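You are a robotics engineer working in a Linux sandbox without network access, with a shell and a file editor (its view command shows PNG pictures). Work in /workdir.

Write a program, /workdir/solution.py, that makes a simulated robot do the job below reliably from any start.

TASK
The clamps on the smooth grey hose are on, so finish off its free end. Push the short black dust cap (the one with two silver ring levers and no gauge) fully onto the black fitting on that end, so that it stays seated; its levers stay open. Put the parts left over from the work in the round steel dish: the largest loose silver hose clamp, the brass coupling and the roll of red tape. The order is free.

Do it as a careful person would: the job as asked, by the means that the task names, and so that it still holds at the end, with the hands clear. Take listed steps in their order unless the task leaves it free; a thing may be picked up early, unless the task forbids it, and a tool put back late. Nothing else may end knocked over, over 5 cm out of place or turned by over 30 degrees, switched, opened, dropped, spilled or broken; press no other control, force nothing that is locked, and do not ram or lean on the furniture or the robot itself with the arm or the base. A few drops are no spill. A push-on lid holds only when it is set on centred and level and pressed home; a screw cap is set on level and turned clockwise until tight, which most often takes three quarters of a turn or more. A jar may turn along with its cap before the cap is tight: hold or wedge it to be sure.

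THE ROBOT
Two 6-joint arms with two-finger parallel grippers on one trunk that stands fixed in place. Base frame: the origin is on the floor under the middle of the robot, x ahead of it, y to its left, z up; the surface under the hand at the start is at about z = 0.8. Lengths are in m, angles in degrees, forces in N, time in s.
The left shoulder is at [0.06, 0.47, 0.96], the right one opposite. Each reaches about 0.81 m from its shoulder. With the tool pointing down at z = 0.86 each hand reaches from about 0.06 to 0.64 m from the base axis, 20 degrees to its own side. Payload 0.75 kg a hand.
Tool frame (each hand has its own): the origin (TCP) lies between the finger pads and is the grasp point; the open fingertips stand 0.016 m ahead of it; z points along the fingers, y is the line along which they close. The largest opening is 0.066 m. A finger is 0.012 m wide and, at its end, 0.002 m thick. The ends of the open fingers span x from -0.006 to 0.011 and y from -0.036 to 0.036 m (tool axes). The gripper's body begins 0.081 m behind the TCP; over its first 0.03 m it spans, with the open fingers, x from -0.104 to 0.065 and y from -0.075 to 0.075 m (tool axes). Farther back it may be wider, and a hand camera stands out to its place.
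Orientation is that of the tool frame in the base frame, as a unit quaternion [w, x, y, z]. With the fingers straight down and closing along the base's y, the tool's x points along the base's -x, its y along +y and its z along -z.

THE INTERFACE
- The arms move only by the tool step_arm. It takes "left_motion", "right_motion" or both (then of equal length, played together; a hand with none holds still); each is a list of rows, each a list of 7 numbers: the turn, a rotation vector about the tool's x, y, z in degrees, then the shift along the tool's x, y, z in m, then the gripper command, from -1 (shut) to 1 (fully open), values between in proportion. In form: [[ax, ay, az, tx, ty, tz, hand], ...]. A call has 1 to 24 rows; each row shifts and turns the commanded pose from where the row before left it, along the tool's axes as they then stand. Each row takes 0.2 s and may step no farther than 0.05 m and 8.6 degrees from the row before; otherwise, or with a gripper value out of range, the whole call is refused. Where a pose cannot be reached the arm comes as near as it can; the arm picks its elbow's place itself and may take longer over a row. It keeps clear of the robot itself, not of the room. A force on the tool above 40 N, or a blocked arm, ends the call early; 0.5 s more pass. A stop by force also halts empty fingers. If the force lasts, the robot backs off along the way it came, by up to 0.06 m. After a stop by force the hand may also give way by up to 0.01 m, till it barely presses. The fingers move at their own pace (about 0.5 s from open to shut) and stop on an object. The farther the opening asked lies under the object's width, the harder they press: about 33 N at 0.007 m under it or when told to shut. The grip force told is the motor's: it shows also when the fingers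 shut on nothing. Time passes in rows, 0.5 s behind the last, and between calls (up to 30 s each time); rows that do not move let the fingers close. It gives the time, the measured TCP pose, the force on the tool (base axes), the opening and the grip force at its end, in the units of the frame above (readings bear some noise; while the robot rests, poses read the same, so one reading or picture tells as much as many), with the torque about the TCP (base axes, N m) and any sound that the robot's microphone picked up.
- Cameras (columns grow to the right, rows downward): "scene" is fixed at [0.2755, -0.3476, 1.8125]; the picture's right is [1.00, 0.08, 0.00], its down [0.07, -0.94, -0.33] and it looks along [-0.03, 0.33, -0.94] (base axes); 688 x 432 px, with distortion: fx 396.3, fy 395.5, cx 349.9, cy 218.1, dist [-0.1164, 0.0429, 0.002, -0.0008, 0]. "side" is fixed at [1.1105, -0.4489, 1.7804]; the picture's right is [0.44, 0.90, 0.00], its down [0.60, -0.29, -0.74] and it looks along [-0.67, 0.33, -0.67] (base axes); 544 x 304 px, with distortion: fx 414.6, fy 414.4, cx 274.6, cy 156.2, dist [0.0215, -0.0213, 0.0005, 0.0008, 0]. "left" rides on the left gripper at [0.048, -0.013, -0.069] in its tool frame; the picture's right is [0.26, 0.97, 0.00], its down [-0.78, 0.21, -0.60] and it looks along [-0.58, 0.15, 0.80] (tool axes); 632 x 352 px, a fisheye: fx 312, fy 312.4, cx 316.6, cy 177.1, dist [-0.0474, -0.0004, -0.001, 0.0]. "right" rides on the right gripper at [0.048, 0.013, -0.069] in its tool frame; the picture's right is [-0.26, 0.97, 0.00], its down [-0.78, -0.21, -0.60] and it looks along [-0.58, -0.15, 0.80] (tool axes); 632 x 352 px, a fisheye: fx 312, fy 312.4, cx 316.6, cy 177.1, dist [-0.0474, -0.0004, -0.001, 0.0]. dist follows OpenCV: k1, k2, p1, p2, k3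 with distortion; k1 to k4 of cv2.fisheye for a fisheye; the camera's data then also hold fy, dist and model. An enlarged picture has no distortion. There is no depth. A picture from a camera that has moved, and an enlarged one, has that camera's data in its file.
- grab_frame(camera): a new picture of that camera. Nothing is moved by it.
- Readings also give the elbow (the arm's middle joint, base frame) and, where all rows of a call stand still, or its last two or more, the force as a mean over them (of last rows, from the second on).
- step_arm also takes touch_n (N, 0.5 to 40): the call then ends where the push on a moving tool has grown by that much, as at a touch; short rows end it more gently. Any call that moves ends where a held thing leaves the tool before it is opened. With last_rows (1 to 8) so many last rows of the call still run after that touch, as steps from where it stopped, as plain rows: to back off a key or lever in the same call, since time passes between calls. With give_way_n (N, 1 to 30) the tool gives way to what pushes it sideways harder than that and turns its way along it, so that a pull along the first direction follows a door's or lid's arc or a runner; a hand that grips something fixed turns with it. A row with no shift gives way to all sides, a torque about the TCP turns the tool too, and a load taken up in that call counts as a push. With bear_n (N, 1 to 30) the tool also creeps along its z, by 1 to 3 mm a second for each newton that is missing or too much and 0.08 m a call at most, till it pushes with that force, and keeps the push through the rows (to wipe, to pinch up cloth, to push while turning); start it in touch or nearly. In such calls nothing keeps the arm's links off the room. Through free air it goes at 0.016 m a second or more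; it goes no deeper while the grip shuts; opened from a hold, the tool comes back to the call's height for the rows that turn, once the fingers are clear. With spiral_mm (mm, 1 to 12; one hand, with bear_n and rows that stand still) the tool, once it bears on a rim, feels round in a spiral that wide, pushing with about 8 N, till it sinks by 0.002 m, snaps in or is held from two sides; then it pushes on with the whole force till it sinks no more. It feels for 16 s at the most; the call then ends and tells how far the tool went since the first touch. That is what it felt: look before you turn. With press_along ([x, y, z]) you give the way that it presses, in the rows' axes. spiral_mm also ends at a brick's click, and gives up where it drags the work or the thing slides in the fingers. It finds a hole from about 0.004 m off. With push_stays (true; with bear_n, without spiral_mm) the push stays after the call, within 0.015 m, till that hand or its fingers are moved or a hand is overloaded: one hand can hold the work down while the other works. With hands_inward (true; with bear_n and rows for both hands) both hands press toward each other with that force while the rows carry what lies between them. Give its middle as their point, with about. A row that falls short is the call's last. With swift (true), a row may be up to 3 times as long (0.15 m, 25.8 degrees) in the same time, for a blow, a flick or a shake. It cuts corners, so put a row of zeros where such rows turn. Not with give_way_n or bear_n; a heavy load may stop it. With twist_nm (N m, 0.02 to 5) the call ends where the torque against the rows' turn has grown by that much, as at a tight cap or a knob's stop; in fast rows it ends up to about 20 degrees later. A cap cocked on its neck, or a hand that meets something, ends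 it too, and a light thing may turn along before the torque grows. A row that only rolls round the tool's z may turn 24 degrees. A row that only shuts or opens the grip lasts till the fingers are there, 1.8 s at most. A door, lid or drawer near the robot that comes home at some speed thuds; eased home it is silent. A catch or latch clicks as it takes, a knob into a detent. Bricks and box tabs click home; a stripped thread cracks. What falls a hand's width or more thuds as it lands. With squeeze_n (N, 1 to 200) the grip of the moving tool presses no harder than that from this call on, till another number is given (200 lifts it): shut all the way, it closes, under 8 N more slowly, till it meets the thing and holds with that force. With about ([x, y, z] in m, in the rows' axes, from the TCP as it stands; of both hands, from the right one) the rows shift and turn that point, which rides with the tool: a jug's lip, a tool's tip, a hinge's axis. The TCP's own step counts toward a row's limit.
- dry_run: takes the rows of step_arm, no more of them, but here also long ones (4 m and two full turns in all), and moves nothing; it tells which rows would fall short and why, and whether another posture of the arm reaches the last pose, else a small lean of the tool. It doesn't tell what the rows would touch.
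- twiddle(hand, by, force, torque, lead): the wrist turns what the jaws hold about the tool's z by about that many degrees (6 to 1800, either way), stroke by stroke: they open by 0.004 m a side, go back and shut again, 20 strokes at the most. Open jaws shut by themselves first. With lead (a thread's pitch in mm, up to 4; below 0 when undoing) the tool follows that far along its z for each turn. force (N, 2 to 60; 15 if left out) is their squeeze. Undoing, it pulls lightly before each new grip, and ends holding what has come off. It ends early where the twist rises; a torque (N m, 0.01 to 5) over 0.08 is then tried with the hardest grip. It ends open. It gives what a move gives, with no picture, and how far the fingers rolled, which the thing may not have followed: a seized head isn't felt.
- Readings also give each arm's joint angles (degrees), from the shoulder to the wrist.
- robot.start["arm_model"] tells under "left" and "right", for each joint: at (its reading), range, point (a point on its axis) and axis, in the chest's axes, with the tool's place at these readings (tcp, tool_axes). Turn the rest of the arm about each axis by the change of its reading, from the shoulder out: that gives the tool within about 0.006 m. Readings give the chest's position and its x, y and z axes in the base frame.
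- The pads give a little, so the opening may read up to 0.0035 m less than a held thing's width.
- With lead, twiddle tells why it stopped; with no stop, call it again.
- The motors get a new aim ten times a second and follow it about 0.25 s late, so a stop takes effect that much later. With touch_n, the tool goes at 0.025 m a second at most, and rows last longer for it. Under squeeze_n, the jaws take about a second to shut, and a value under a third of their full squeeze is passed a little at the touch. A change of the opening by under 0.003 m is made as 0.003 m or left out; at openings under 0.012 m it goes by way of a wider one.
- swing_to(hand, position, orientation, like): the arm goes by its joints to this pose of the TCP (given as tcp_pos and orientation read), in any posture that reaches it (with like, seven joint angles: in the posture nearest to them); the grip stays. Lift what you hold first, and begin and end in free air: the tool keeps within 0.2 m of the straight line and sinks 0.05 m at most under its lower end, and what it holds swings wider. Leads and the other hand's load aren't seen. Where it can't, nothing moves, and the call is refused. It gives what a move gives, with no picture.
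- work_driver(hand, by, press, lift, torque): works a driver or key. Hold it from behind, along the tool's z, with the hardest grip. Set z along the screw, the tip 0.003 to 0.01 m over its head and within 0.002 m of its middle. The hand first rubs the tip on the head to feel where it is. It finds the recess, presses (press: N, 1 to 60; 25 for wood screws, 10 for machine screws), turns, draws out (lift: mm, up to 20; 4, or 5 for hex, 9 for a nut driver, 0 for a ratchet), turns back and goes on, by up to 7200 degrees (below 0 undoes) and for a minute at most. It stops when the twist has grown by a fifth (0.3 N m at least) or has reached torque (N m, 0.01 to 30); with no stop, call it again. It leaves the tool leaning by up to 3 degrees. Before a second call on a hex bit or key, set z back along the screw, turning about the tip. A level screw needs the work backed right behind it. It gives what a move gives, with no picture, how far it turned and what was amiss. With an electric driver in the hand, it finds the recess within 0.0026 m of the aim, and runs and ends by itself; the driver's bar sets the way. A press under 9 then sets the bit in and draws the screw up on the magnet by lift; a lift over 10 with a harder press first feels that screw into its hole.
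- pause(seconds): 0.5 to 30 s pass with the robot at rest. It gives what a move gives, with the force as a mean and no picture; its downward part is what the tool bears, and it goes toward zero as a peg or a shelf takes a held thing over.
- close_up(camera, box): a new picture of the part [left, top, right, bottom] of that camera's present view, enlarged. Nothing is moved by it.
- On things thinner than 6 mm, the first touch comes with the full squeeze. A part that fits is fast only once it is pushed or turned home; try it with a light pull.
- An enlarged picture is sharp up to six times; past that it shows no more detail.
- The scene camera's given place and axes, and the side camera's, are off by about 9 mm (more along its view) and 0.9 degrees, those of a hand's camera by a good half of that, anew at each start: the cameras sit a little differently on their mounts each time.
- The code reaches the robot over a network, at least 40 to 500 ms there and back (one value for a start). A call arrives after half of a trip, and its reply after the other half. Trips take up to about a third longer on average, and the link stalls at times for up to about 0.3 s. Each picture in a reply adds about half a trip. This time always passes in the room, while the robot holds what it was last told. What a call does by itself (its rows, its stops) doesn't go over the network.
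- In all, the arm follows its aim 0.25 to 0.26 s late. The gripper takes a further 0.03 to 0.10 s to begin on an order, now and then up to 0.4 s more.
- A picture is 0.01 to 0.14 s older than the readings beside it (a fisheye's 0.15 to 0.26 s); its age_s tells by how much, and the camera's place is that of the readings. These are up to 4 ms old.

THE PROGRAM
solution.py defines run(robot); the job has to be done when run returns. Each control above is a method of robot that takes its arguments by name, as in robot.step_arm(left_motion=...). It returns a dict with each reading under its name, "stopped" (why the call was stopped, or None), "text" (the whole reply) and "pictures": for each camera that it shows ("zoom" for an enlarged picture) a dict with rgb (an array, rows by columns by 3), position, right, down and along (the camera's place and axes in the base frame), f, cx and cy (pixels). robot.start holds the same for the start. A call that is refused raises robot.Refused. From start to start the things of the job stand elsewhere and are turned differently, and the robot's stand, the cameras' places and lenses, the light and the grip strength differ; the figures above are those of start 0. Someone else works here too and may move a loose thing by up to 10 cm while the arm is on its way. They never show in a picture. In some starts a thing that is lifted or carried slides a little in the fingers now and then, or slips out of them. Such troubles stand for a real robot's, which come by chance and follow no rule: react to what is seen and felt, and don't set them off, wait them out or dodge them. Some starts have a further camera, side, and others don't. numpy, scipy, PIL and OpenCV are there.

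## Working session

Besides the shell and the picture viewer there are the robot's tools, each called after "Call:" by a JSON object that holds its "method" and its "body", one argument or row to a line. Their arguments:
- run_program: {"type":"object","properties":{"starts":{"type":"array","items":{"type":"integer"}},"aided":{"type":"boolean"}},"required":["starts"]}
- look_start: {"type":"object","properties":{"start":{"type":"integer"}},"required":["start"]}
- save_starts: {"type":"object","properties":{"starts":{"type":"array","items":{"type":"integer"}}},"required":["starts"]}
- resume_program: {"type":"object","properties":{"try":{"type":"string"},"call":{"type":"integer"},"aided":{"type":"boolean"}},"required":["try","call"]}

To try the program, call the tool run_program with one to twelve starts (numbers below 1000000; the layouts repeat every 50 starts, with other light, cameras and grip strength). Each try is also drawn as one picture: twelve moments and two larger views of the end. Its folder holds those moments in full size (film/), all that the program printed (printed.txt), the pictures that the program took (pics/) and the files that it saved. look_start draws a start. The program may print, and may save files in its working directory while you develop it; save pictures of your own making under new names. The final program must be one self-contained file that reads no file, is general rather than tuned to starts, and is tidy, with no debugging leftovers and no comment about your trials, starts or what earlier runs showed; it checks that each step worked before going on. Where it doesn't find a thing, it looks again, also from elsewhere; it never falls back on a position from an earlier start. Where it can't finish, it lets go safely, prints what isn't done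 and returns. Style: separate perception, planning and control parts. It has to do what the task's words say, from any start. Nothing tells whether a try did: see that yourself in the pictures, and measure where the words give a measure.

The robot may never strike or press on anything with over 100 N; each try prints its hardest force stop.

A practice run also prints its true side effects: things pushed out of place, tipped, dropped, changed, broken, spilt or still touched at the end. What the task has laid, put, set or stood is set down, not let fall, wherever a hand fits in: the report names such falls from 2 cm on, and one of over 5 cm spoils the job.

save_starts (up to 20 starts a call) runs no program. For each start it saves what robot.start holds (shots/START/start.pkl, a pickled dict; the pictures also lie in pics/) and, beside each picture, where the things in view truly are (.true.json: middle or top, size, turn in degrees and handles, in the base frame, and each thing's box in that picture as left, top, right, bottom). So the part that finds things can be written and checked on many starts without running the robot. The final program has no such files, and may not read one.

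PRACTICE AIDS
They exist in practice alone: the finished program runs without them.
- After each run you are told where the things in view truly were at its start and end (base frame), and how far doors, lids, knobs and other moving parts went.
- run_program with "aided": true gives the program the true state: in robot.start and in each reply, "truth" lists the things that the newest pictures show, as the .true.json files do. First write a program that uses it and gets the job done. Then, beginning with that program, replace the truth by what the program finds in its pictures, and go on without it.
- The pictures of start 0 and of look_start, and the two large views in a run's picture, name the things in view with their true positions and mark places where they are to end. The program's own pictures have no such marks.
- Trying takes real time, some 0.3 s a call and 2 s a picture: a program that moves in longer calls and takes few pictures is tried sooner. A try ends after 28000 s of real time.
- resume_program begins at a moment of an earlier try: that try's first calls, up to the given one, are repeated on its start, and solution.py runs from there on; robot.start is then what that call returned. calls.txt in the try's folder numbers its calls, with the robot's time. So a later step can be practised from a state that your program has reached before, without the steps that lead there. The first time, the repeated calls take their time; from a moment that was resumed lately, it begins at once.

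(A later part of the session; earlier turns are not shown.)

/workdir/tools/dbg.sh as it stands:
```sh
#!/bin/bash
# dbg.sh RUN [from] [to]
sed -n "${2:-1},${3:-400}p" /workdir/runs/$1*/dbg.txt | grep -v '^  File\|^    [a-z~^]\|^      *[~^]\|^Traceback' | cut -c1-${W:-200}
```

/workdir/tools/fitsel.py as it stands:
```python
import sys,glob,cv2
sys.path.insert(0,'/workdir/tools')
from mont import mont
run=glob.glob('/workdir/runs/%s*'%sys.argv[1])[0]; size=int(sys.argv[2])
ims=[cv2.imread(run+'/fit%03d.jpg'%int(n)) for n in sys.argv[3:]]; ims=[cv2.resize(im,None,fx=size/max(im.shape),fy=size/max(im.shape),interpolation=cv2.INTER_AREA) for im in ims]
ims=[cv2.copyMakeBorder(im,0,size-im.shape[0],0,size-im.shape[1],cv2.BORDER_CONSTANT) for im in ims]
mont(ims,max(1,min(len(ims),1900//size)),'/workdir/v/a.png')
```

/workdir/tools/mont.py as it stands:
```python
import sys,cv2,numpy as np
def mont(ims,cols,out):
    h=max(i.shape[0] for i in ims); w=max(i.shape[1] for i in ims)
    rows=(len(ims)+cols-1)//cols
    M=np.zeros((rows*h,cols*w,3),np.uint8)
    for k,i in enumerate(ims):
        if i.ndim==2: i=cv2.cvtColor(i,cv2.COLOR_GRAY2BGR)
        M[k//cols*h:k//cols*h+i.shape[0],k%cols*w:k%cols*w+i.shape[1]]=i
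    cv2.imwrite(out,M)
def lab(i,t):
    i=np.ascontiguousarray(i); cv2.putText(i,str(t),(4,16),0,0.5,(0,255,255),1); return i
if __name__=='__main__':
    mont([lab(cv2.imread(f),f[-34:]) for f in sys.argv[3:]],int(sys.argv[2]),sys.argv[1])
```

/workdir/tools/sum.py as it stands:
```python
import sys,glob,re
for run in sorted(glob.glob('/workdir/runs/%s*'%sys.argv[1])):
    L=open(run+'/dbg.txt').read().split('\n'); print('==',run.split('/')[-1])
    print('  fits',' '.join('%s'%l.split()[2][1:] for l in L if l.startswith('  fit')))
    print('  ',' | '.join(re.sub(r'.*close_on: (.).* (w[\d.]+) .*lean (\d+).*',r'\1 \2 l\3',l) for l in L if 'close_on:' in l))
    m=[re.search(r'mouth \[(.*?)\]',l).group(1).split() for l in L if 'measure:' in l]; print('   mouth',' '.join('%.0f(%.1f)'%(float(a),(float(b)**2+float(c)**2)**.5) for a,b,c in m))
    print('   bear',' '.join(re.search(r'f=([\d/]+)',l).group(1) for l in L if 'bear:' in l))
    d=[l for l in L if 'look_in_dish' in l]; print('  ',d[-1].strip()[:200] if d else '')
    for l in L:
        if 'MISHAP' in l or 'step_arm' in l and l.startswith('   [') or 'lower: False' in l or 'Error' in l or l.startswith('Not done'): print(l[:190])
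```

```bash
cd /workdir; python3 tools/sum.py 030 | grep -v '^  fits'; W=170 tools/dbg.sh 030_start8 | head -90
```

```text
== 030_start12
   L w51.2 l6 | L w43.2 l7 | R w13.8 l23 | L w13.4 l3 | R w36.2 l14 | R w22.7 l11
   mouth 40(15.3) 28(8.2) 21(9.5) 15(1.9) 10(1.4) 6(2.0) 4(2.4) 1(0.6) -2(0.7) -5(0.7) -9(2.1) -18(1.3) -18(1.9)
   bear 8/8 14/14 19/19 0/0
   [260] look_in_dish: coupling(0.024 -0.008 0.810 y-109 p2) clamp(-0.029 -0.028 0.820 y18 p-3) tape(-0.022 0.020 0.820 y-2 p-2)
   [236] step_arm  ['heard: snap']
== 030_start25
   L w29.3 l13 | L w42.3 l24 | R w13.3 l3 | L w12.8 l10 | R w36.0 l19 | R w22.1 l11
   mouth 42(7.5) 30(5.8) 21(2.9) 15(0.8) 10(1.9) 5(3.6) 4(1.4) 3(0.8) -1(0.6) -5(0.7) -11(0.4) -16(1.4) -18(2.6)
   bear 8/8 14/14 19/19 23/22 26/22 29/22 0/0
   [288] look_in_dish: coupling(0.034 -0.004 0.818 y67 p-5) clamp(-0.011 -0.027 0.822 y-97 p2) tape(-0.012 0.021 0.821 y-9 p1)
     [131] lower: False(0.372 0.190 0.838 y110 p-9)[ 2.8 -1.5  8. ]
   [262] step_arm  ['heard: snap']
== 030_start29
   L w51.2 l1 | L w49.0 l15 | R w12.9 l2 | L w13.7 l1 | R w36.7 l18 | R w24.9 l13
   mouth 47(9.3) 26(6.3) 20(0.4) 15(1.5) 9(1.2) 7(1.4) 4(1.1) -2(0.7) -5(0.6) -10(0.7) -16(1.0) -22(0.6)
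   bear 8/8 14/14 19/19 0/0
   [229] look_in_dish: coupling(0.029 0.001 0.811 y74 p1) clamp(-0.016 -0.033 0.819 y156 p1) tape(-0.019 0.019 0.814 y7 p-1)
   [207] step_arm  ['heard: snap']
== 030_start33
   L w28.5 l9 | L w43.0 l15 | R w13.0 l3 | L w12.7 l7 | R w36.0 l17 | R w22.5 l10
   mouth 51(14.2) 28(1.1) 20(0.3) 16(1.3) 10(0.5) 6(0.7) 3(0.5) -2(0.4) -5(0.5) -12(0.9) -14(1.8) -22(0.0)
   bear 8/8 14/10 19/15 0/0
   [248] look_in_dish: coupling(0.025 0.016 0.830 y-136 p-1) clamp(-0.004 -0.030 0.817 y-149 p-1) tape(-0.027 0.015 0.813 y64 p2)
   [225] step_arm  ['heard: snap']
== 030_start4
   L w28.8 l1 | L w41.3 l2 | R w14.0 l17 | L w13.2 l2 | R w36.0 l19 | R w22.2 l13
   mouth 47(6.0) 44(5.2) 42(5.2) 40(4.8) 10(3.9) 4(1.5) 3(0.7) -1(0.7) -5(0.1) -10(0.9) -16(1.3) -18(1.5)
   bear 8/8 14/14 19/15 0/0
   [248] look_in_dish: coupling(0.035 0.006 0.809 y-120 p-4) clamp(-0.007 -0.031 0.817 y-89 p-0) tape(-0.017 0.025 0.814 y17 p1)
   [197] step_arm  ["left hand out of reach, approached as far as the arm can: row 1 (row 1: the arm can't take that pose from this posture; short by 0.004 m and 1.0 degre"]
   [199] step_arm  ["left hand out of reach, approached as far as the arm can: row 1 (row 1: the arm can't take that pose from this posture; short by 0.006 m and 1.0 degre"]
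   [201] step_arm  ["left hand out of reach, approached as far as the arm can: row 1 (row 1: the arm can't take that pose from this posture; short by 0.007 m and 1.0 degre"]
   [223] step_arm stopped in row 5 (left hand): the force on the tool passed its limit at 40 N (the readings []
   [224] step_arm  ['heard: snap']
== 030_start8
   L w51.4 l4 | L w43.2 l36 | R w13.8 l2 | L w13.7 l4 | R w36.7 l20 | R w22.3 l11
   mouth 37(10.0) 27(4.6) 22(0.9) 15(2.6) 10(0.6) 5(0.7) 4(0.2) -2(0.3) -6(0.9) -11(0.2) -17(0.6) -18(1.6)
   bear 8/8 14/14 0/0
   [291] look_in_dish: clamp(-0.034 -0.040 0.839 y-5 p-26) tape(-0.024 0.010 0.815 y163 p1)
   [213] step_arm  ['heard: snap']
   MISHAP in spot the brass coupling is not where it was seen
   MISHAP in spot the brass coupling is not where it was seen
   MISHAP in spot the brass coupling is not where it was seen
Not done: the brass coupling is not seen in the dish.
  fit1  score 0.50 moved [ 3.  -3.9 -0.3] [-0.1  0.2 -0.4] at [0.274 0.085 1.056] yaw -179.7 pitch 0.5
  fit2  score 0.56 moved [-3.6 -0.9  8.4] [0.3 0.8 0.2] at [ 0.321 -0.158  1.02 ] yaw 179.9 pitch 1.1
[2] look_round [coupling dish fitting] [coupling clamp tape cap]
     [6] search: {dish: 0.97, fitting: 0.91, cap: 0.9, coupling: 1.0, clamp: 0.82, tape: 1.0} dish(0.370 0.244 0.800 y0 p0) fitting(0.479 -0.243 0.821 y136 p5) cap(0.366 
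[6] stow coupling
[6] inspect L coupling
     [8] spot: {coupling: 0.93, cap: 0.79, clamp: 0.6}(0.287 0.085 0.800 y130 p0)
  fit3  score 0.93 moved [ 2.6 -7.5 -2.1] [ 2.2  0.5 -1.3] at [0.291 0.091 0.798] yaw 128.7 pitch -0.6
  fit4  score 0.86 moved [ 0.2 -3.3  1.6] [0.7 0.3 2.3] at [0.293 0.094 0.799] yaw 131.0 pitch -0.7
  fit5  score 0.85 moved [-1.3 -2.   0.8] [ 0.4 -0.1 -1.1] at [0.296 0.094 0.8  ] yaw 129.9 pitch -0.7
     [17] close_on: L p[0.294 0.094 0.821] off[-1.  4. -8.] w51.4 q[ 57.  28.  97.   4.  53. -85.] s0.443 lean 4 twist -83 err [ 0.6  0.  -0.6] fz6
  fit6  score 0.24 moved [ 16.  -30.1   4.8] [2.8 1.7 0.1] at [0.386 0.214 0.805] yaw 0.2 pitch -1.7
  fit7  score 0.69 moved [ 21.9 -24.3   0.2] [-3.6  2.5  0. ] at [0.392 0.22  0.8  ] yaw -0.1 pitch -2.5
     [29] lower: True(0.422 0.209 0.835 y160 p-0)[ 1.9 -0.5  4.3]
     [30] let_go: L p[0.423 0.209 0.833] off[ -3.   2. -10.] w63.0 q[36. 28. 95. -0. 57. 16.] s0.452
  fit8  score 0.67 moved [-0.2  0.5  0.4] [ 0.2  0.6 -0. ] at [0.391 0.22  0.801] yaw -0.1 pitch -3.1
  fit9  score 0.51 moved [10.7 -7.9  2.1] [0.2 1.7 6.3] at [0.41  0.202 0.82 ] yaw -103.5 pitch -1.3
     [35] look_in_dish: coupling(0.019 -0.018 0.820 y-104 p-1)
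[35] stow clamp
[35] inspect L clamp
     [37] spot: {clamp: 0.86, cap: 0.61}(0.489 0.006 0.800 y-135 p0)
  fit10  score 0.63 moved [-14.    0.7  13.4] [ 2.6 -3.6 -4.4] at [0.499 0.016 0.813] yaw -139.5 pitch 3.5
  fit11  score 0.63 moved [-3.2  0.1  1.3] [ 0.5  0.3 -0.8] at [0.502 0.018 0.815] yaw -140.3 pitch 3.1
  fit12  score 0.62 moved [-0.4 -0.6 -1.4] [-0.3  0.   0.1] at [0.501 0.018 0.813] yaw -140.1 pitch 3.1
     [46] close_on: L p[0.504 0.026 0.833] off[-1. -0. -3.] w43.2 q[ 35.  55.  52.  37.  61. -80.] s0.568 lean 36 twist -65 err [ 0.7 -0.  -0.5] fz3
  fit13  score 0.59 moved [-0.4  3.1  0.1] [ 0.4 -0.1 -0. ] at [0.391 0.223 0.801] yaw -0.1 pitch -3.0
     [54] lower: True(0.360 0.197 0.847 y-140 p-10)[ 1.4 -0.1  4.7]
     [55] let_go: L p[0.362 0.196 0.85 ] off[ -3.   3. -10.] w55.0 q[ 47.  20. 106. -13.  54.  94.] s0.412
  fit14  score 0.63 moved [ 1.2 -2.7 -0. ] [-0.3  0.2 -0. ] at [0.392 0.22  0.801] yaw -0.1 pitch -3.2
  fit15  score 0.26 moved [-6.  -7.4 -3. ] [-8.2  4.2 -2.5] at [0.355 0.185 0.832] yaw -6.3 pitch -19.2
  fit16  score 0.56 moved [-8.8 -7.6  3.7] [-16.5   9.2  -1.8] at [0.354 0.186 0.839] yaw -8.0 pitch -23.7
     [61] look_in_dish: coupling(0.019 -0.018 0.820 y-104 p-1) clamp(-0.038 -0.034 0.839 y-8 p-24)
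[61] stow tape
[62] inspect R tape
     [64] spot: {tape: 0.97, cap: 0.43}(0.344 -0.204 0.800 y0 p0)
  fit17  score 0.74 moved [ 4.  -2.5 -1.6] [ 2.3 -0.5  0.1] at [ 0.348 -0.207  0.798] yaw 0.1 pitch 0.5
  fit18  score 0.74 moved [-2.7 -1.4  0.9] [-0.   0.1  0. ] at [ 0.345 -0.208  0.799] yaw 0.1 pitch 0.4
  fit19  score 0.74 moved [ 0.6 -0.7 -0.3] [-0.1 -0.   0. ] at [ 0.345 -0.209  0.799] yaw 0.1 pitch 0.4
     [74] close_on: R p[ 0.361 -0.226  0.819] off[-1. -3. -5.] w13.8 q[ 38.  20. 112.   2.  46.  -4.] s0.385 lean 2 twist 2 err [-0.5  0.  -0.7] fz6
     [82] lower: True(0.342 -0.007 0.818 y-122 p-0)[0.2 0.6 2.2]
     [83] let_go: R p[ 0.341 -0.008  0.816] off[-0. -2. -4.] w27.4 q[58. 47. 63.  0. 70.  1.] s0.545
[86] inspect L tape
     [88] spot: {tape: 0.97, cap: 0.86}(0.309 -0.011 0.800 y0 p0)
  fit20  score 0.76 moved [ 5.   5.2 -0.7] [-2.2  3.6  0. ] at [ 0.314 -0.006  0.799] yaw -0.1 pitch -3.6
  fit21  score 0.76 moved [3.5 2.6 2. ] [-0.3 -0.2  0. ] at [ 0.318 -0.003  0.801] yaw -0.0 pitch -3.4
  fit22  score 0.76 moved [1.  0.3 0.1] [ 0.  -0.1  0. ] at [ 0.319 -0.003  0.801] yaw -0.0 pitch -3.3
     [98] close_on: L p[ 0.301 -0.015  0.821] off[-2.  3. -6.] w13.7 q[62. 46. 64.  4. 69.  0.] s0.543 lean 4 twist 2 err [-0.   0.  -2.8] fz3
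  fit23  score 0.50 moved [ 0.6  1.5 -0.4] [-0.   0.2  0. ] at [0.393 0.222 0.8  ] yaw -0.1 pitch -3.4
     [106] lower: True(0.392 0.250 0.832 y-80 p0)[ 1.9 -0.5  1. ]
     [107] let_go: L p[0.393 0.249 0.832] off[-4.  4. -8.] w25.2 q[ 33.  21. 107.   0.  51. 133.] s0.405
  fit24  score 0.65 moved [-0.1 -1.6  0.3] [-0.2 -0.9 -0. ] at [0.392 0.22  0.8  ] yaw -0.1 pitch -2.5
  fit25  score 0.62 moved [1.3 8.9 0.3] [ 4.1 -1.2  4.7] at [0.366 0.234 0.815] yaw 164.4 pitch 1.0
     [112] look_in_dish: coupling(0.019 -0.018 0.820 y-104 p-1) clamp(-0.038 -0.034 0.839 y-8 p-24) tape(-0.026 0.014 0.815 y164 p1)
[112] hand_over 
[113] inspect R cap
     [116] spot: {cap: 0.8}(0.398 -0.009 0.818 y180 p0)
  fit26  score 0.42 moved [ 2.2  3.7 -0.5] [-2.5 -0.2 -3.2] at [ 0.396 -0.013  0.817] yaw 176.8 pitch 0.3
  fit27  score 0.45 moved [0.  2.8 1.3] [-0.3 -0.4  0. ] at [ 0.396 -0.016  0.819] yaw 176.8 pitch 0.7
  fit28  score 0.45 moved [-0.9  0.7  0.1] [-0.1 -0.2  0.5] at [ 0.397 -0.016  0.819] yaw 177.4 pitch 0.9
     [127] close_on: R p[ 0.431 -0.019  0.824] off[-1. -1. -2.] w36.7 q[ 53.  43.  72. -11.  47.  64.] s0.523 lean 20 twist -58 err [ 0.5  0.  -1.6] fz2
  fit29  score 0.41 moved [-0.1  0.6 -1. ] [-2.5 -1.2  0.6] at [ 0.367 -0.07   0.937] yaw -64.3 pitch -27.3
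  fit30  score 0.33 moved [ 8.8 22.8  2.3] [ 7.4  0.1 -1.3] at [ 0.406 -0.097  0.928] yaw -63.9 pitch -9.5
  fit31  score 0.34 moved [-8.4  3.8 -0.1] [-4.1 -0.1  6. ] at [ 0.406 -0.088  0.93 ] yaw -57.9 pitch -8.5
  fit32  score 0.33 moved [-1.2 -1.3 -1.4] [-0.9  0.2  1.1] at [ 0.404 -0.087  0.929] yaw -56.8 pitch -8.5
     [141] let_go: R p[ 0.366 -0.07   0.937] off[-2. -1. 14.] w58.3 q[ 43.  27.  79.  28.  70. -83.] s0.504
[143] inspect R fitting
     [146] spot: {fitting: 0.78}(0.514 -0.265 0.821 y136 p5)
  fit33  score 0.48 moved [13.8 -6.  -2.6] [-2.3  1.8 -0.5] at [ 0.508 -0.251  0.82 ] yaw 135.5 pitch 3.4
  fit34  score 0.52 moved [2.3 1.9 1. ] [-1.  -0.2 -0.2] at [ 0.505 -0.251  0.821] yaw 135.3 pitch 3.6
  fit35  score 0.50 moved [-0.9  0.3  0.9] [-0.1  0.1 -0.1] at [ 0.506 -0.252  0.821] yaw 135.2 pitch 3.5
     [167] close_on: R p[ 0.538 -0.283  0.829] off[ 0. -1. -2.] w22.3 q[  25.   44.   67.  -10.   75. -108.] s0.536 lean 11 twist 112 err [-1.1  0.   0.2] fz2
  fit36  score 0.51 moved [3.  2.5 0.8] [ 0.5  0.8 -0.7] at [ 0.539 -0.287  0.829] yaw -42.4 pitch 7.0
[168] draw_hose 
  fit37  score 0.49 moved [-0.4 -0.2  0.1] [ 2.6 -0.5  0.4] at [ 0.537 -0.279  0.861] yaw -45.5 pitch -2.9
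  fit38  score 0.51 moved [0.  0.5 0.7] [ 0.6 -0.5  1.1] at [ 0.535 -0.227  0.861] yaw -56.4 pitch -15.5
  fit39  score 0.52 moved [-0.5 -0.4 -0.6] [-2.1  3.4  1.6] at [ 0.536 -0.173  0.867] yaw -66.5 pitch -24.8
  fit40  score 0.50 moved [ 0.5  0.1 -0.6] [0.3 1.1 2.4] at [ 0.532 -0.174  0.867] yaw -66.0 pitch -16.5
     [181] draw_hose: R p[ 0.532 -0.173  0.866] off[ 1. 12. 35.] w23.2 q[ 26.  48.  53.  18.  80. -94.] s0.566(0.515 -0.133 0.874 y111 p23) held[-43.   -3.3   5.9]
[181] insert 
  fit41  score 0.43 moved [-0.3 -0.5 -0.1] [ 0.6 -1.9 -2.1] at [0.323 0.034 0.936] yaw 32.0 pitch -2.3
  fit42  score 0.50 moved [  4.2 -10.6  -3.7] [ 1.6  2.5 -0.9] at [ 0.494 -0.104  0.884] yaw -69.2 pitch -26.2
     [186] measure: mouth [36.7  9.6 -2.9] axis [ 1.3 -2.9] L p[ 0.494 -0.072  0.902] off[-2. -2. -2.] w36.7 q[ 46.  46.  74. -76. -19. -19.] s0.518
  fit43  score 0.53 moved [ 0.3 -1.4  0.3] [ 0.1 -0.1 -0.6] at [ 0.502 -0.112  0.884] yaw -69.4 pitch -23.3
     [188] measure: mouth [26.6  4.6  0.1] axis [ 1.  -0.2] L p[ 0.503 -0.079  0.9  ] off[-1. -0. -1.] w36.7 q[ 46.  48.  71. -68. -19. -26.] s0.525
  fit44  score 0.49 moved [ 0.4 -0.3  0.1] [-0.1 -0.  -0.1] at [ 0.508 -0.115  0.883] yaw -68.6 pitch -22.6
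     [190] measure: mouth [21.5  0.3  0.8] axis [0.1 0.4] L p[ 0.508 -0.082  0.9  ] off[-1. -1. -1.] w36.7 q[ 46.  49.  69. -66. -19. -28.] s0.530
  fit45  score 0.48 moved [-0.1  0.1  0.2] [ 0.1 -0.   0.1] at [ 0.513 -0.119  0.881] yaw -68.1 pitch -23.0
  fit46  score 0.50 moved [-0.5 -0.2  0.4] [-0.3 -1.3 -0.2] at [ 0.532 -0.173  0.867] yaw -63.3 pitch -18.7
     [193] measure: mouth [15.2 -2.5 -0.7] axis [-0.5  1.2] L p[ 0.512 -0.086  0.898] off[-3. -2. -2.] w36.7 q[ 46.  51.  67. -70. -18. -24.] s0.536
  fit47  score 0.45 moved [-0.1 -0.2  0.2] [-0.1 -0.5 -0.4] at [ 0.512 -0.124  0.879] yaw -68.6 pitch -22.6
```

View /workdir/runs/030_start8/film.png

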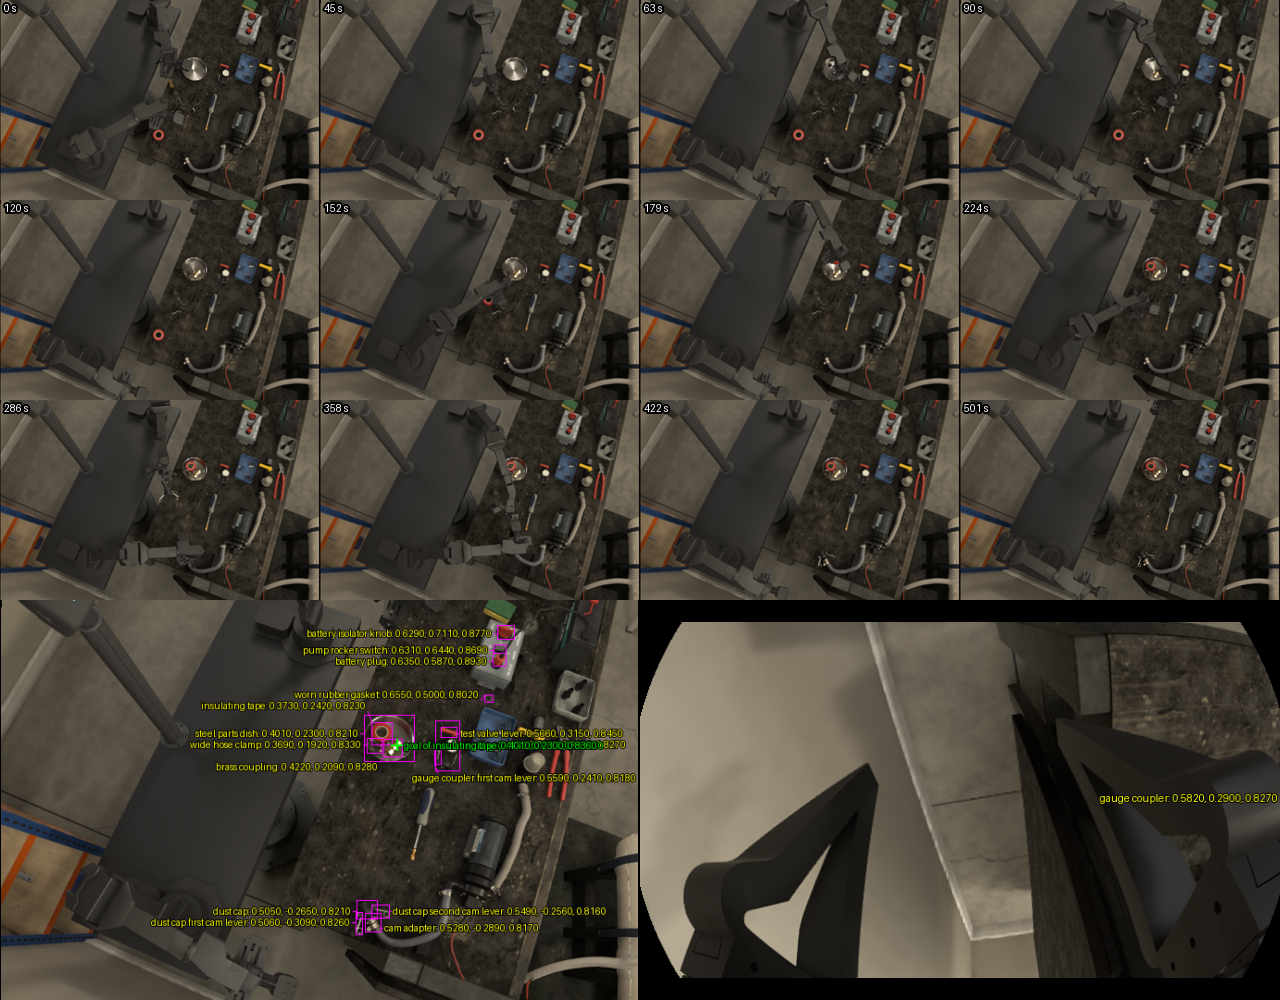

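```bash
cd /workdir; W=200 tools/dbg.sh 030_start8 | sed -n '118,175p'; cat src/38_kinds.py; sed -n '/^class BrassFitter/,$p' src/20_fit.py
```

```text
  fit59  score 0.29 moved [ 3.5 -1.8  0.7] [0.5 1.3 0.3] at [0.409 0.199 0.821] yaw -103.2 pitch -2.6
  fit60  score 0.28 moved [ 2.5 -2.4  5. ] [ 2.1  2.9 -3.9] at [0.408 0.2   0.825] yaw -107.3 pitch -4.4
  fit61  score 0.57 moved [-0.2 -1.8  0.3] [-0.2  0.5 11.6] at [0.355 0.184 0.84 ] yaw 2.9 pitch -30.2
  fit62  score 0.64 moved [ 0.5 -0.1  0.4] [ 0.  -0.2  0.3] at [0.365 0.234 0.815] yaw 164.6 pitch 1.2
     [238] look_in_dish: clamp(-0.037 -0.036 0.840 y3 p-30) tape(-0.027 0.014 0.815 y165 p1)
[238] look_round [coupling] [coupling]
     [242] search: {coupling: 0.44} dish(0.392 0.220 0.800 y-0 p-3) fitting(0.514 -0.265 0.821 y136 p5)
     [245] search: {coupling: 0.55} dish(0.392 0.220 0.800 y-0 p-3) fitting(0.514 -0.265 0.821 y136 p5)
     [247] search: {coupling: 0.52} dish(0.392 0.220 0.800 y-0 p-3) fitting(0.514 -0.265 0.821 y136 p5)
     [250] search: {coupling: 0.62} dish(0.392 0.220 0.800 y-0 p-3) fitting(0.514 -0.265 0.821 y136 p5) coupling(0.557 -0.107 0.800 y100 p0)
[251] stow coupling
[251] inspect R coupling
   MISHAP in spot the brass coupling is not where it was seen
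While dealing with the brass coupling: the brass coupling is not where it was seen.
[254] look_round [coupling] [coupling]
     [258] search: {coupling: 0.52} dish(0.392 0.220 0.800 y-0 p-3) fitting(0.514 -0.265 0.821 y136 p5)
     [261] search: {coupling: 0.56} dish(0.392 0.220 0.800 y-0 p-3) fitting(0.514 -0.265 0.821 y136 p5)
     [263] search: {coupling: 0.54} dish(0.392 0.220 0.800 y-0 p-3) fitting(0.514 -0.265 0.821 y136 p5)
     [266] search: {coupling: 0.61} dish(0.392 0.220 0.800 y-0 p-3) fitting(0.514 -0.265 0.821 y136 p5) coupling(0.557 -0.104 0.800 y100 p0)
[267] stow coupling
[267] inspect R coupling
   MISHAP in spot the brass coupling is not where it was seen
While dealing with the brass coupling: the brass coupling is not where it was seen.
[269] look_round [coupling] [coupling]
     [273] search: {coupling: 0.52} dish(0.392 0.220 0.800 y-0 p-3) fitting(0.514 -0.265 0.821 y136 p5)
     [276] search: {coupling: 0.55} dish(0.392 0.220 0.800 y-0 p-3) fitting(0.514 -0.265 0.821 y136 p5)
     [278] search: {coupling: 0.56} dish(0.392 0.220 0.800 y-0 p-3) fitting(0.514 -0.265 0.821 y136 p5)
     [281] search: {coupling: 0.6} dish(0.392 0.220 0.800 y-0 p-3) fitting(0.514 -0.265 0.821 y136 p5)
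     [284] search: {coupling: 0.74} dish(0.392 0.220 0.800 y-0 p-3) fitting(0.514 -0.265 0.821 y136 p5) coupling(0.610 -0.062 0.800 y90 p0)
[285] stow coupling
[285] inspect L coupling
   MISHAP in spot the brass coupling is not where it was seen
While dealing with the brass coupling: the brass coupling is not where it was seen.
  fit63  score 0.63 moved [-2.2  4.3  0.6] [ 0.6  0.6 -0. ] at [0.39  0.224 0.8  ] yaw -0.1 pitch -3.1
  fit64  score 0.55 moved [ 2.9 -4.  -1.3] [-0.2 -0.2 -8.7] at [0.356 0.184 0.839] yaw -5.5 pitch -25.6
  fit65  score 0.62 moved [-3.8  2.7 -0.3] [ 0.1  0.  -1.5] at [0.366 0.234 0.815] yaw 163.2 pitch 1.1
     [291] look_in_dish: clamp(-0.034 -0.040 0.839 y-5 p-26) tape(-0.024 0.010 0.815 y163 p1)
Not done: the brass coupling is not seen in the dish.


@dataclass(eq=False)
class Kind:
    """A thing of the job. Its footprint lists upright cylinders (x, y, radius, top), in mm."""

    name: str
    parts: list
    looks: Pattern
    footprint: list
    least_match: float
    least_fit: float
    rest: Pose = Pose()
    fitter: type = EdgeFitter
    yaw_spread: float = 1.0

    def cylinders(self, pose):
        table = np.array(self.footprint) * MM
        foot = pose.p[2] - self.rest.p[2]
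        return np.column_stack([pose(table[:, :3] * (1, 1, 0))[:, :2], table[:, 2], foot + table[:, 3]])


TAPE = Kind("red tape", tape_model(), TAPE_LOOKS, [(0, 0, 31, 19)], 0.6, 0.35)
COUPLING = Kind("brass coupling", coupling_model(), COUPLING_LOOKS, [(x, 0, 17, 27) for x in (-13, 0, 13)], 0.6, 0.4,
                fitter=BrassFitter, yaw_spread=7)
CLAMP = Kind("wide clamp", clamp_model(), CLAMP_LOOKS, [(0, 0, 21, 11), (24, -3, 6, 11), (24, 13, 6, 11)], 0.55, 0.33,
             yaw_spread=10)
DISH = Kind("dish", dish_model(), DISH_LOOKS, [(0, 0, 75, 42)], 0.56, 0.3)
CAP = Kind("dust cap", cap_model(), CAP_LOOKS,
           [(-12, 0, 27, 36), (-32, 0, 19, 36)] + [(x, s * y, r, 23) for s in (1, -1)
                                                   for x, y, r in ((3, 33, 9), (21, 46, 11))],
           0.62, 0.28, rest=Pose(mm(0, 0, 18)), yaw_spread=5)
FITTING = Kind("hose fitting", fitting_model(), FITTING_LOOKS, [(-15, 0, 18, 35), (-50, 0, 26, 45), (-100, 0, 30, 60)],
               0.7, 0.3, rest=frame(mm(0, 0, 21), (1, 0, 0.09)), yaw_spread=6)
LEFTOVERS = (COUPLING, CLAMP, TAPE)
KINDS = (DISH, FITTING, CAP, *LEFTOVERS)
```

```bash
cd /workdir; python3 tools/fitsel.py 030_start8 420 9 59 60 61 16 63; cat src/35_survey.py; sed -n '/^class EdgeFitter/,$p' src/20_fit.py
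```

```text
# ---------------------------------------------------------------------------
# Perception: finding things on the bench
# ---------------------------------------------------------------------------

BENCH = 0.8
EDGE_NORMALS = range(0, 180, 30)


def round_kernel(radius):
    return cv2.getStructuringElement(cv2.MORPH_ELLIPSE, (2 * radius + 1, 2 * radius + 1))


def ramp(values, low, high):
    return np.clip((values - low) / (high - low), 0, 1).astype(np.float32)


def colour_planes(rgb, seen):
    """How red, golden, blue and light each pixel is beside the picture's usual colour."""
    r, g, b = np.moveaxis(np.log(cv2.GaussianBlur(rgb.astype(np.float32), (0, 0), 0.7) + 12), -1, 0)
    red, yellow, light = ((p - np.median(p[seen])) * seen for p in (r - g, g - b, (r + g + b) / 3))
    return {"red": ramp(red, 0.25, 0.45), "blue": ramp(-yellow - red, 0.05, 0.14), "light": light,
            "gold": ramp(yellow + 0.5 * red, 0.13, 0.27) * ramp(yellow - 0.5 * red, 0.0, 0.08)}


class BrassFitter:
    """Like EdgeFitter, for a convex model of prisms: matches its extent to that of the largest golden patch."""

    WAYS = np.array([heading(degrees)[:2] for degrees in range(0, 360, 10)])

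    def __init__(self, parts, view, guess, spreads, others=()):
        self.parts, self.view, self.guess, self.others = parts, view, guess, others
        self.corners = np.concatenate([part.pose(part.corners) for part in parts])
        self.spreads = in_units(spreads)

    def patch(self):
        gold = colour_planes(self.view.rgb, self.view.rgb.max(2) > 0)["gold"] > 0.9
        gold = cv2.morphologyEx(gold.astype(np.uint8), cv2.MORPH_OPEN, round_kernel(3))
        gold = cv2.morphologyEx(gold, cv2.MORPH_CLOSE, round_kernel(9))
        patches = cv2.findContours(gold, cv2.RETR_EXTERNAL, cv2.CHAIN_APPROX_SIMPLE)[0]
        return max(patches, key=cv2.contourArea)[:, 0] if patches else np.zeros((1, 2))

    def pose(self, stray):
        return self.guess @ Pose.from_vector(stray * self.spreads)

    def reaches(self, stray):
        """How far each corner lies along each way in the picture."""
        return self.view.project(self.pose(stray)(self.corners)) @ self.WAYS.T

    def solve(self):
        """The best pose and its score."""
        extent, pixels_per_mm = (self.patch() @ self.WAYS.T).max(0), self.view.scale(self.guess.p) * MM

        def misses(stray):
            return ((self.reaches(stray).max(0) - extent) / pixels_per_mm)[seen]

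        def residuals(stray):
            return np.r_[0.6 * np.arcsinh(misses(stray) / noise), stray]

        best = np.zeros(6)
        for noise in (6, 2, 0.7):
            seen = in_sight(self.pose(best)(self.corners), self.view, self.others)[self.reaches(best).argmax(0)]
            best = least_squares(residuals, best).x
        return self.pose(best), float(np.exp(-(misses(best) / 1.5) ** 2).sum() / max(seen.sum(), len(seen) / 2))


class TopView:
    """Part of the bench as from straight above, a pixel to the millimetre: rows run along x, columns along y."""

    LEVEL = BENCH + 0.016

    def __init__(self, view, low, high, hidden=()):
        self.eye = view.pose.p
        grid = np.meshgrid(np.arange(low[0], high[0], MM), np.arange(low[1], high[1], MM), [self.LEVEL], indexing="ij")
        self.places = np.concatenate(grid, -1)
        pixels = view.project(self.places)
        clear = np.ones(view.rgb.shape[:2], np.uint8)
        for points in hidden:
            cv2.fillConvexPoly(clear, cv2.convexHull(np.round(view.project(points)).astype(np.int32)), 0)
        self.rgb = sample(view.rgb, pixels)
        self.seen = view.shows(pixels) & (sample(clear, pixels) > 0) & (self.rgb.max(2) > 0)
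        self.planes = planes = colour_planes(self.rgb, self.seen if self.seen.any() else ~self.seen)
        light = planes["light"]
        gleam = np.minimum(cv2.morphologyEx(light, cv2.MORPH_TOPHAT, round_kernel(6)), light + 0.2)
        planes.update(gleam=ramp(gleam, 0.25, 0.6), pale=ramp(light, 0.15, 0.45), bright=ramp(light, 0.4, 0.8))
        planes["near gleam"] = cv2.dilate(planes["gleam"], round_kernel(1))
        planes["gold"] = cv2.morphologyEx(planes["gold"], cv2.MORPH_CLOSE, round_kernel(7))
        inner = cv2.erode(np.uint8(self.seen), round_kernel(3))
        slope = np.dstack(np.gradient(cv2.GaussianBlur(light, (0, 0), 1.0))) * inner[..., None]
        for normal in EDGE_NORMALS:
            across, along = np.moveaxis(np.abs(slope @ turn(UP, normal)[:2, :2]), -1, 0)
            planes[f"edge {normal}"] = cv2.dilate(ramp(across - 1.5 * along, 0.02, 0.07), round_kernel(3))

    def find(self, pattern, allowed):
        """The pose at which the pattern matches best among the allowed places, and how well."""
        best, barred = (-np.inf, None, None), ~allowed(self.places)
        for yaw, kernels in pattern.kernels.items():
            scores = sum(cv2.filter2D(self.planes[name], -1, kernel, borderType=cv2.BORDER_CONSTANT)
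                         for name, kernel in kernels.items())
            scores = cv2.GaussianBlur(scores, (0, 0), 0.8) - 2 * barred
            if scores.max() > best[0]:
                best = (float(scores.max()), np.unravel_index(scores.argmax(), scores.shape), yaw)
        score, cell, yaw = best
        ray = self.places[cell] - self.eye
        x, y, _ = self.eye + ray * (BENCH + pattern.level - self.eye[2]) / ray[2]
        return frame((x, y, BENCH), heading(yaw)), score


class Pattern:
    """A thing's looks from above: (plane, weight, strokes) each; a stroke is (x0, y0, x1, y1, near, far) in mm
    and covers what lies between those distances from the line."""

    def __init__(self, level, yaws, *regions):
        self.level, self.regions = level * MM, regions
        self.radius = int(max(max(map(abs, s[:4])) + s[5] for *_, strokes in regions for s in strokes)) + 8
        self.kernels = {yaw: self.drawn(yaw) for yaw in yaws}

    def drawn(self, yaw):
        span = np.arange(-self.radius, self.radius + 1.0)
        grid = np.dstack(np.meshgrid(span, span, indexing="ij")) @ turn(UP, yaw)[:2, :2]
        kernels = {}
        for name, weight, strokes in self.regions:
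            covered = np.zeros(grid.shape[:2], bool)
            for x0, y0, x1, y1, near, far in strokes:
                line, offset = np.array([x1 - x0, y1 - y0]), grid - (x0, y0)
                share = np.clip(offset @ line / max(line @ line, 1e-9), 0, 1)
                distance = np.linalg.norm(offset - share[..., None] * line, axis=2)
                covered |= (distance >= near) & (distance <= far)
            kernels[name] = kernels.get(name, 0) + np.float32(covered * weight / covered.sum())
        return kernels


def ring(near, far, x=0.0, y=0.0):
    return x, y, x, y, near, far


TAPE_LOOKS = Pattern(17, [0], ("red", 1, [ring(22, 29)]), ("red", -1, [ring(0, 12)]), ("red", -1, [ring(38, 45)]))
COUPLING_LOOKS = Pattern(14, range(0, 180, 10),
                         ("gold", 1, [(-20, y, 20, y, 0, 5) for y in (-7, 0, 7)]),
                         ("gold", -1, [(-14, 0, 14, 0, 20, 28)]))
CLAMP_LOOKS = Pattern(11, range(0, 360, 15),
                      ("near gleam", 0.8, [ring(19, 20.2)]), ("pale", 0.2, [(24, -6, 24, 15, 0, 3)]),
                      ("pale", -0.6, [ring(0, 15)]), ("gleam", -0.6, [ring(24, 29)]), ("red", -1, [ring(22, 29)]))
DISH_LOOKS = Pattern(42, [0], ("pale", 0.25, [ring(0, 70)]), ("pale", -0.25, [ring(86, 94)]),
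                     *[(f"edge {normal}", 0.125, [ring(0, 1.5, *77 * heading(normal + half + offset)[:2])
                                                  for half in (0, 180) for offset in range(-14, 15, 2)])
                       for normal in EDGE_NORMALS])
CAP_LOOKS = Pattern(20, range(0, 360, 6),
                    ("near gleam", 0.55, [(-4, s * 24.5, 17, s * 50, 0, 1) for s in (1, -1)]),
                    ("near gleam", 0.3, [ring(7.4, 8.6, 22.9, s * 44.7) for s in (1, -1)]),
                    ("near gleam", 0.15, [ring(0, 3, -14, s * 23.5) for s in (1, -1)]),
                    ("gleam", -0.7, [(-25, 0, 20, 0, 0, 14)] + [(-14, s * 34, 3, s * 54, 0, 4) for s in (1, -1)]))
FITTING_LOOKS = Pattern(26, range(0, 360, 8),
                        ("bright", 0.55, [(-41, -5, -41, 5, 0, 4), (-56, -6, -56, 6, 0, 4)]),
                        ("blue", 0.45, [(-76, 0, -90, 0, 0, 7)]),
                        ("pale", -0.5, [(-22, 0, -5, 0, 0, 9)]),
                        ("pale", -0.5, [(-85, s * 28, -10, s * 28, 0, 3) for s in (1, -1)]))
class EdgeFitter:
    """Finds the pose of a model in a picture, near a guess with the given spreads (mm, degrees; model axes)."""

    def __init__(self, parts, view, guess, spreads, others=()):
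        self.parts, self.image, self.guess, self.others = parts, EdgeImage(view), guess, others
        self.spreads = in_units(spreads)

    def outline(self, pose):
        return Outline(self.parts, pose, self.image.view, self.others)

    def stray(self, pose):
        return (self.guess.inv() @ pose).vector() / self.spreads

    def refine(self, pose, reaches):
        """Pulls the pose onto edges within shrinking reaches (mm); gives it with the share of edges met."""
        view, score = self.image.view, 0.0
        for reach in reaches:
            outline = self.outline(pose)
            if len(outline.points) < 20:
                return pose, 0.0
            scale = view.scale(pose(outline.points.mean(0)))
            for _ in range(3):
                pixels, normals, offsets, worth = self.image.match(outline, pose, reach * MM)
                nudged = [pose @ Pose.from_vector(1e-5 * axis) for axis in np.eye(6)]
                rates = np.column_stack([np.sum((view.project(p(outline.points)) - pixels) * normals, 1)
                                         for p in nudged]) / 1e-5
                noise, step = max(0.3 * reach * MM * scale, 0.6), np.zeros(6)
                for _ in range(4):
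                    weights = worth * outline.weights / (1 + ((offsets - rates @ step) / noise) ** 2) ** 2
                    weighted = rates.T * weights / (4 * noise ** 2)
                    step = np.linalg.solve(weighted @ rates + np.diag(self.spreads ** -2.0),
                                           weighted @ offsets - self.stray(pose) / self.spreads)
                pose = pose @ Pose.from_vector(step)
            met = worth * np.exp(-((offsets - rates @ step) / max(0.25 * MM * scale, 1.0)) ** 2)
            score = float(met @ outline.weights / outline.weights.sum())
        return pose, score

    def rough(self, count, blur):
        """The likeliest poses of a sweep over the spreads, judged by blurred edges (mm)."""
        view, rng = self.image.view, np.random.default_rng(0)
        outline = self.outline(self.guess)
        if len(outline.points) < 20:
            return []
        middle = self.guess(outline.points.mean(0))
        scale, sight = view.scale(middle), unit(middle - view.pose.p)
        field = self.image.direction_field(0.25 * blur * MM * scale, max(blur * MM * scale, 1.0))
        reach = 2.5 * self.spreads[:3].max() * scale
        steps = np.linspace(-reach, reach, 2 * int(min(reach / (blur * MM * scale), 20) + 1) + 1)
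        shifts = np.stack(np.meshgrid(steps, steps), -1).reshape(-1, 2)
        across = view.rays(view.project(middle) + shifts) * np.linalg.norm(middle - view.pose.p)
        moves = view.pose.p + across - middle
        penalty = 0.004 * np.sum((moves @ self.guess.R / self.spreads[:3]) ** 2, 1)
        depth_spread = np.linalg.norm(sight @ self.guess.R * self.spreads[:3])
        few = slice(None, None, max(1, len(outline.points) // 220))
        found = []
        for trial in range(60):
            jitter = rng.normal(size=4) * (trial > 0)
            pose = (self.guess @ Pose.from_vector(np.r_[0, 0, 0, jitter[1:] * self.spreads[3:]])).shifted(
                sight * jitter[0] * depth_spread)
            pixels, normals = (a[few] for a in outline.in_picture(pose, view))
            c, s = normals.T
            doubled = np.column_stack([c * c - s * s, 2 * c * s]) * outline.weights[few, None]
            scores = np.einsum("snc,nc->s", sample(field, shifts[:, None] + pixels), doubled)
            scores = scores / outline.weights[few].sum() - penalty
            best = int(np.argmax(scores))
            found.append((scores[best], pose.shifted(moves[best])))
        return [pose for _, pose in sorted(found, key=lambda f: -f[0])[:count]]

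    def solve(self, count=6):
        """The best pose and its score."""
        blur = max(1.0, self.spreads[:3].max() / (6 * MM))
        starts = [self.guess] + self.rough(count, blur)
        results = [self.refine(pose, (2.5 * blur, 1.3 * blur, 0.7)) for pose in starts]
        pose, _ = max(results, key=lambda r: r[1] - 0.002 * np.sum(self.stray(r[0]) ** 2))
        return self.refine(pose, (0.7, 0.45))
```

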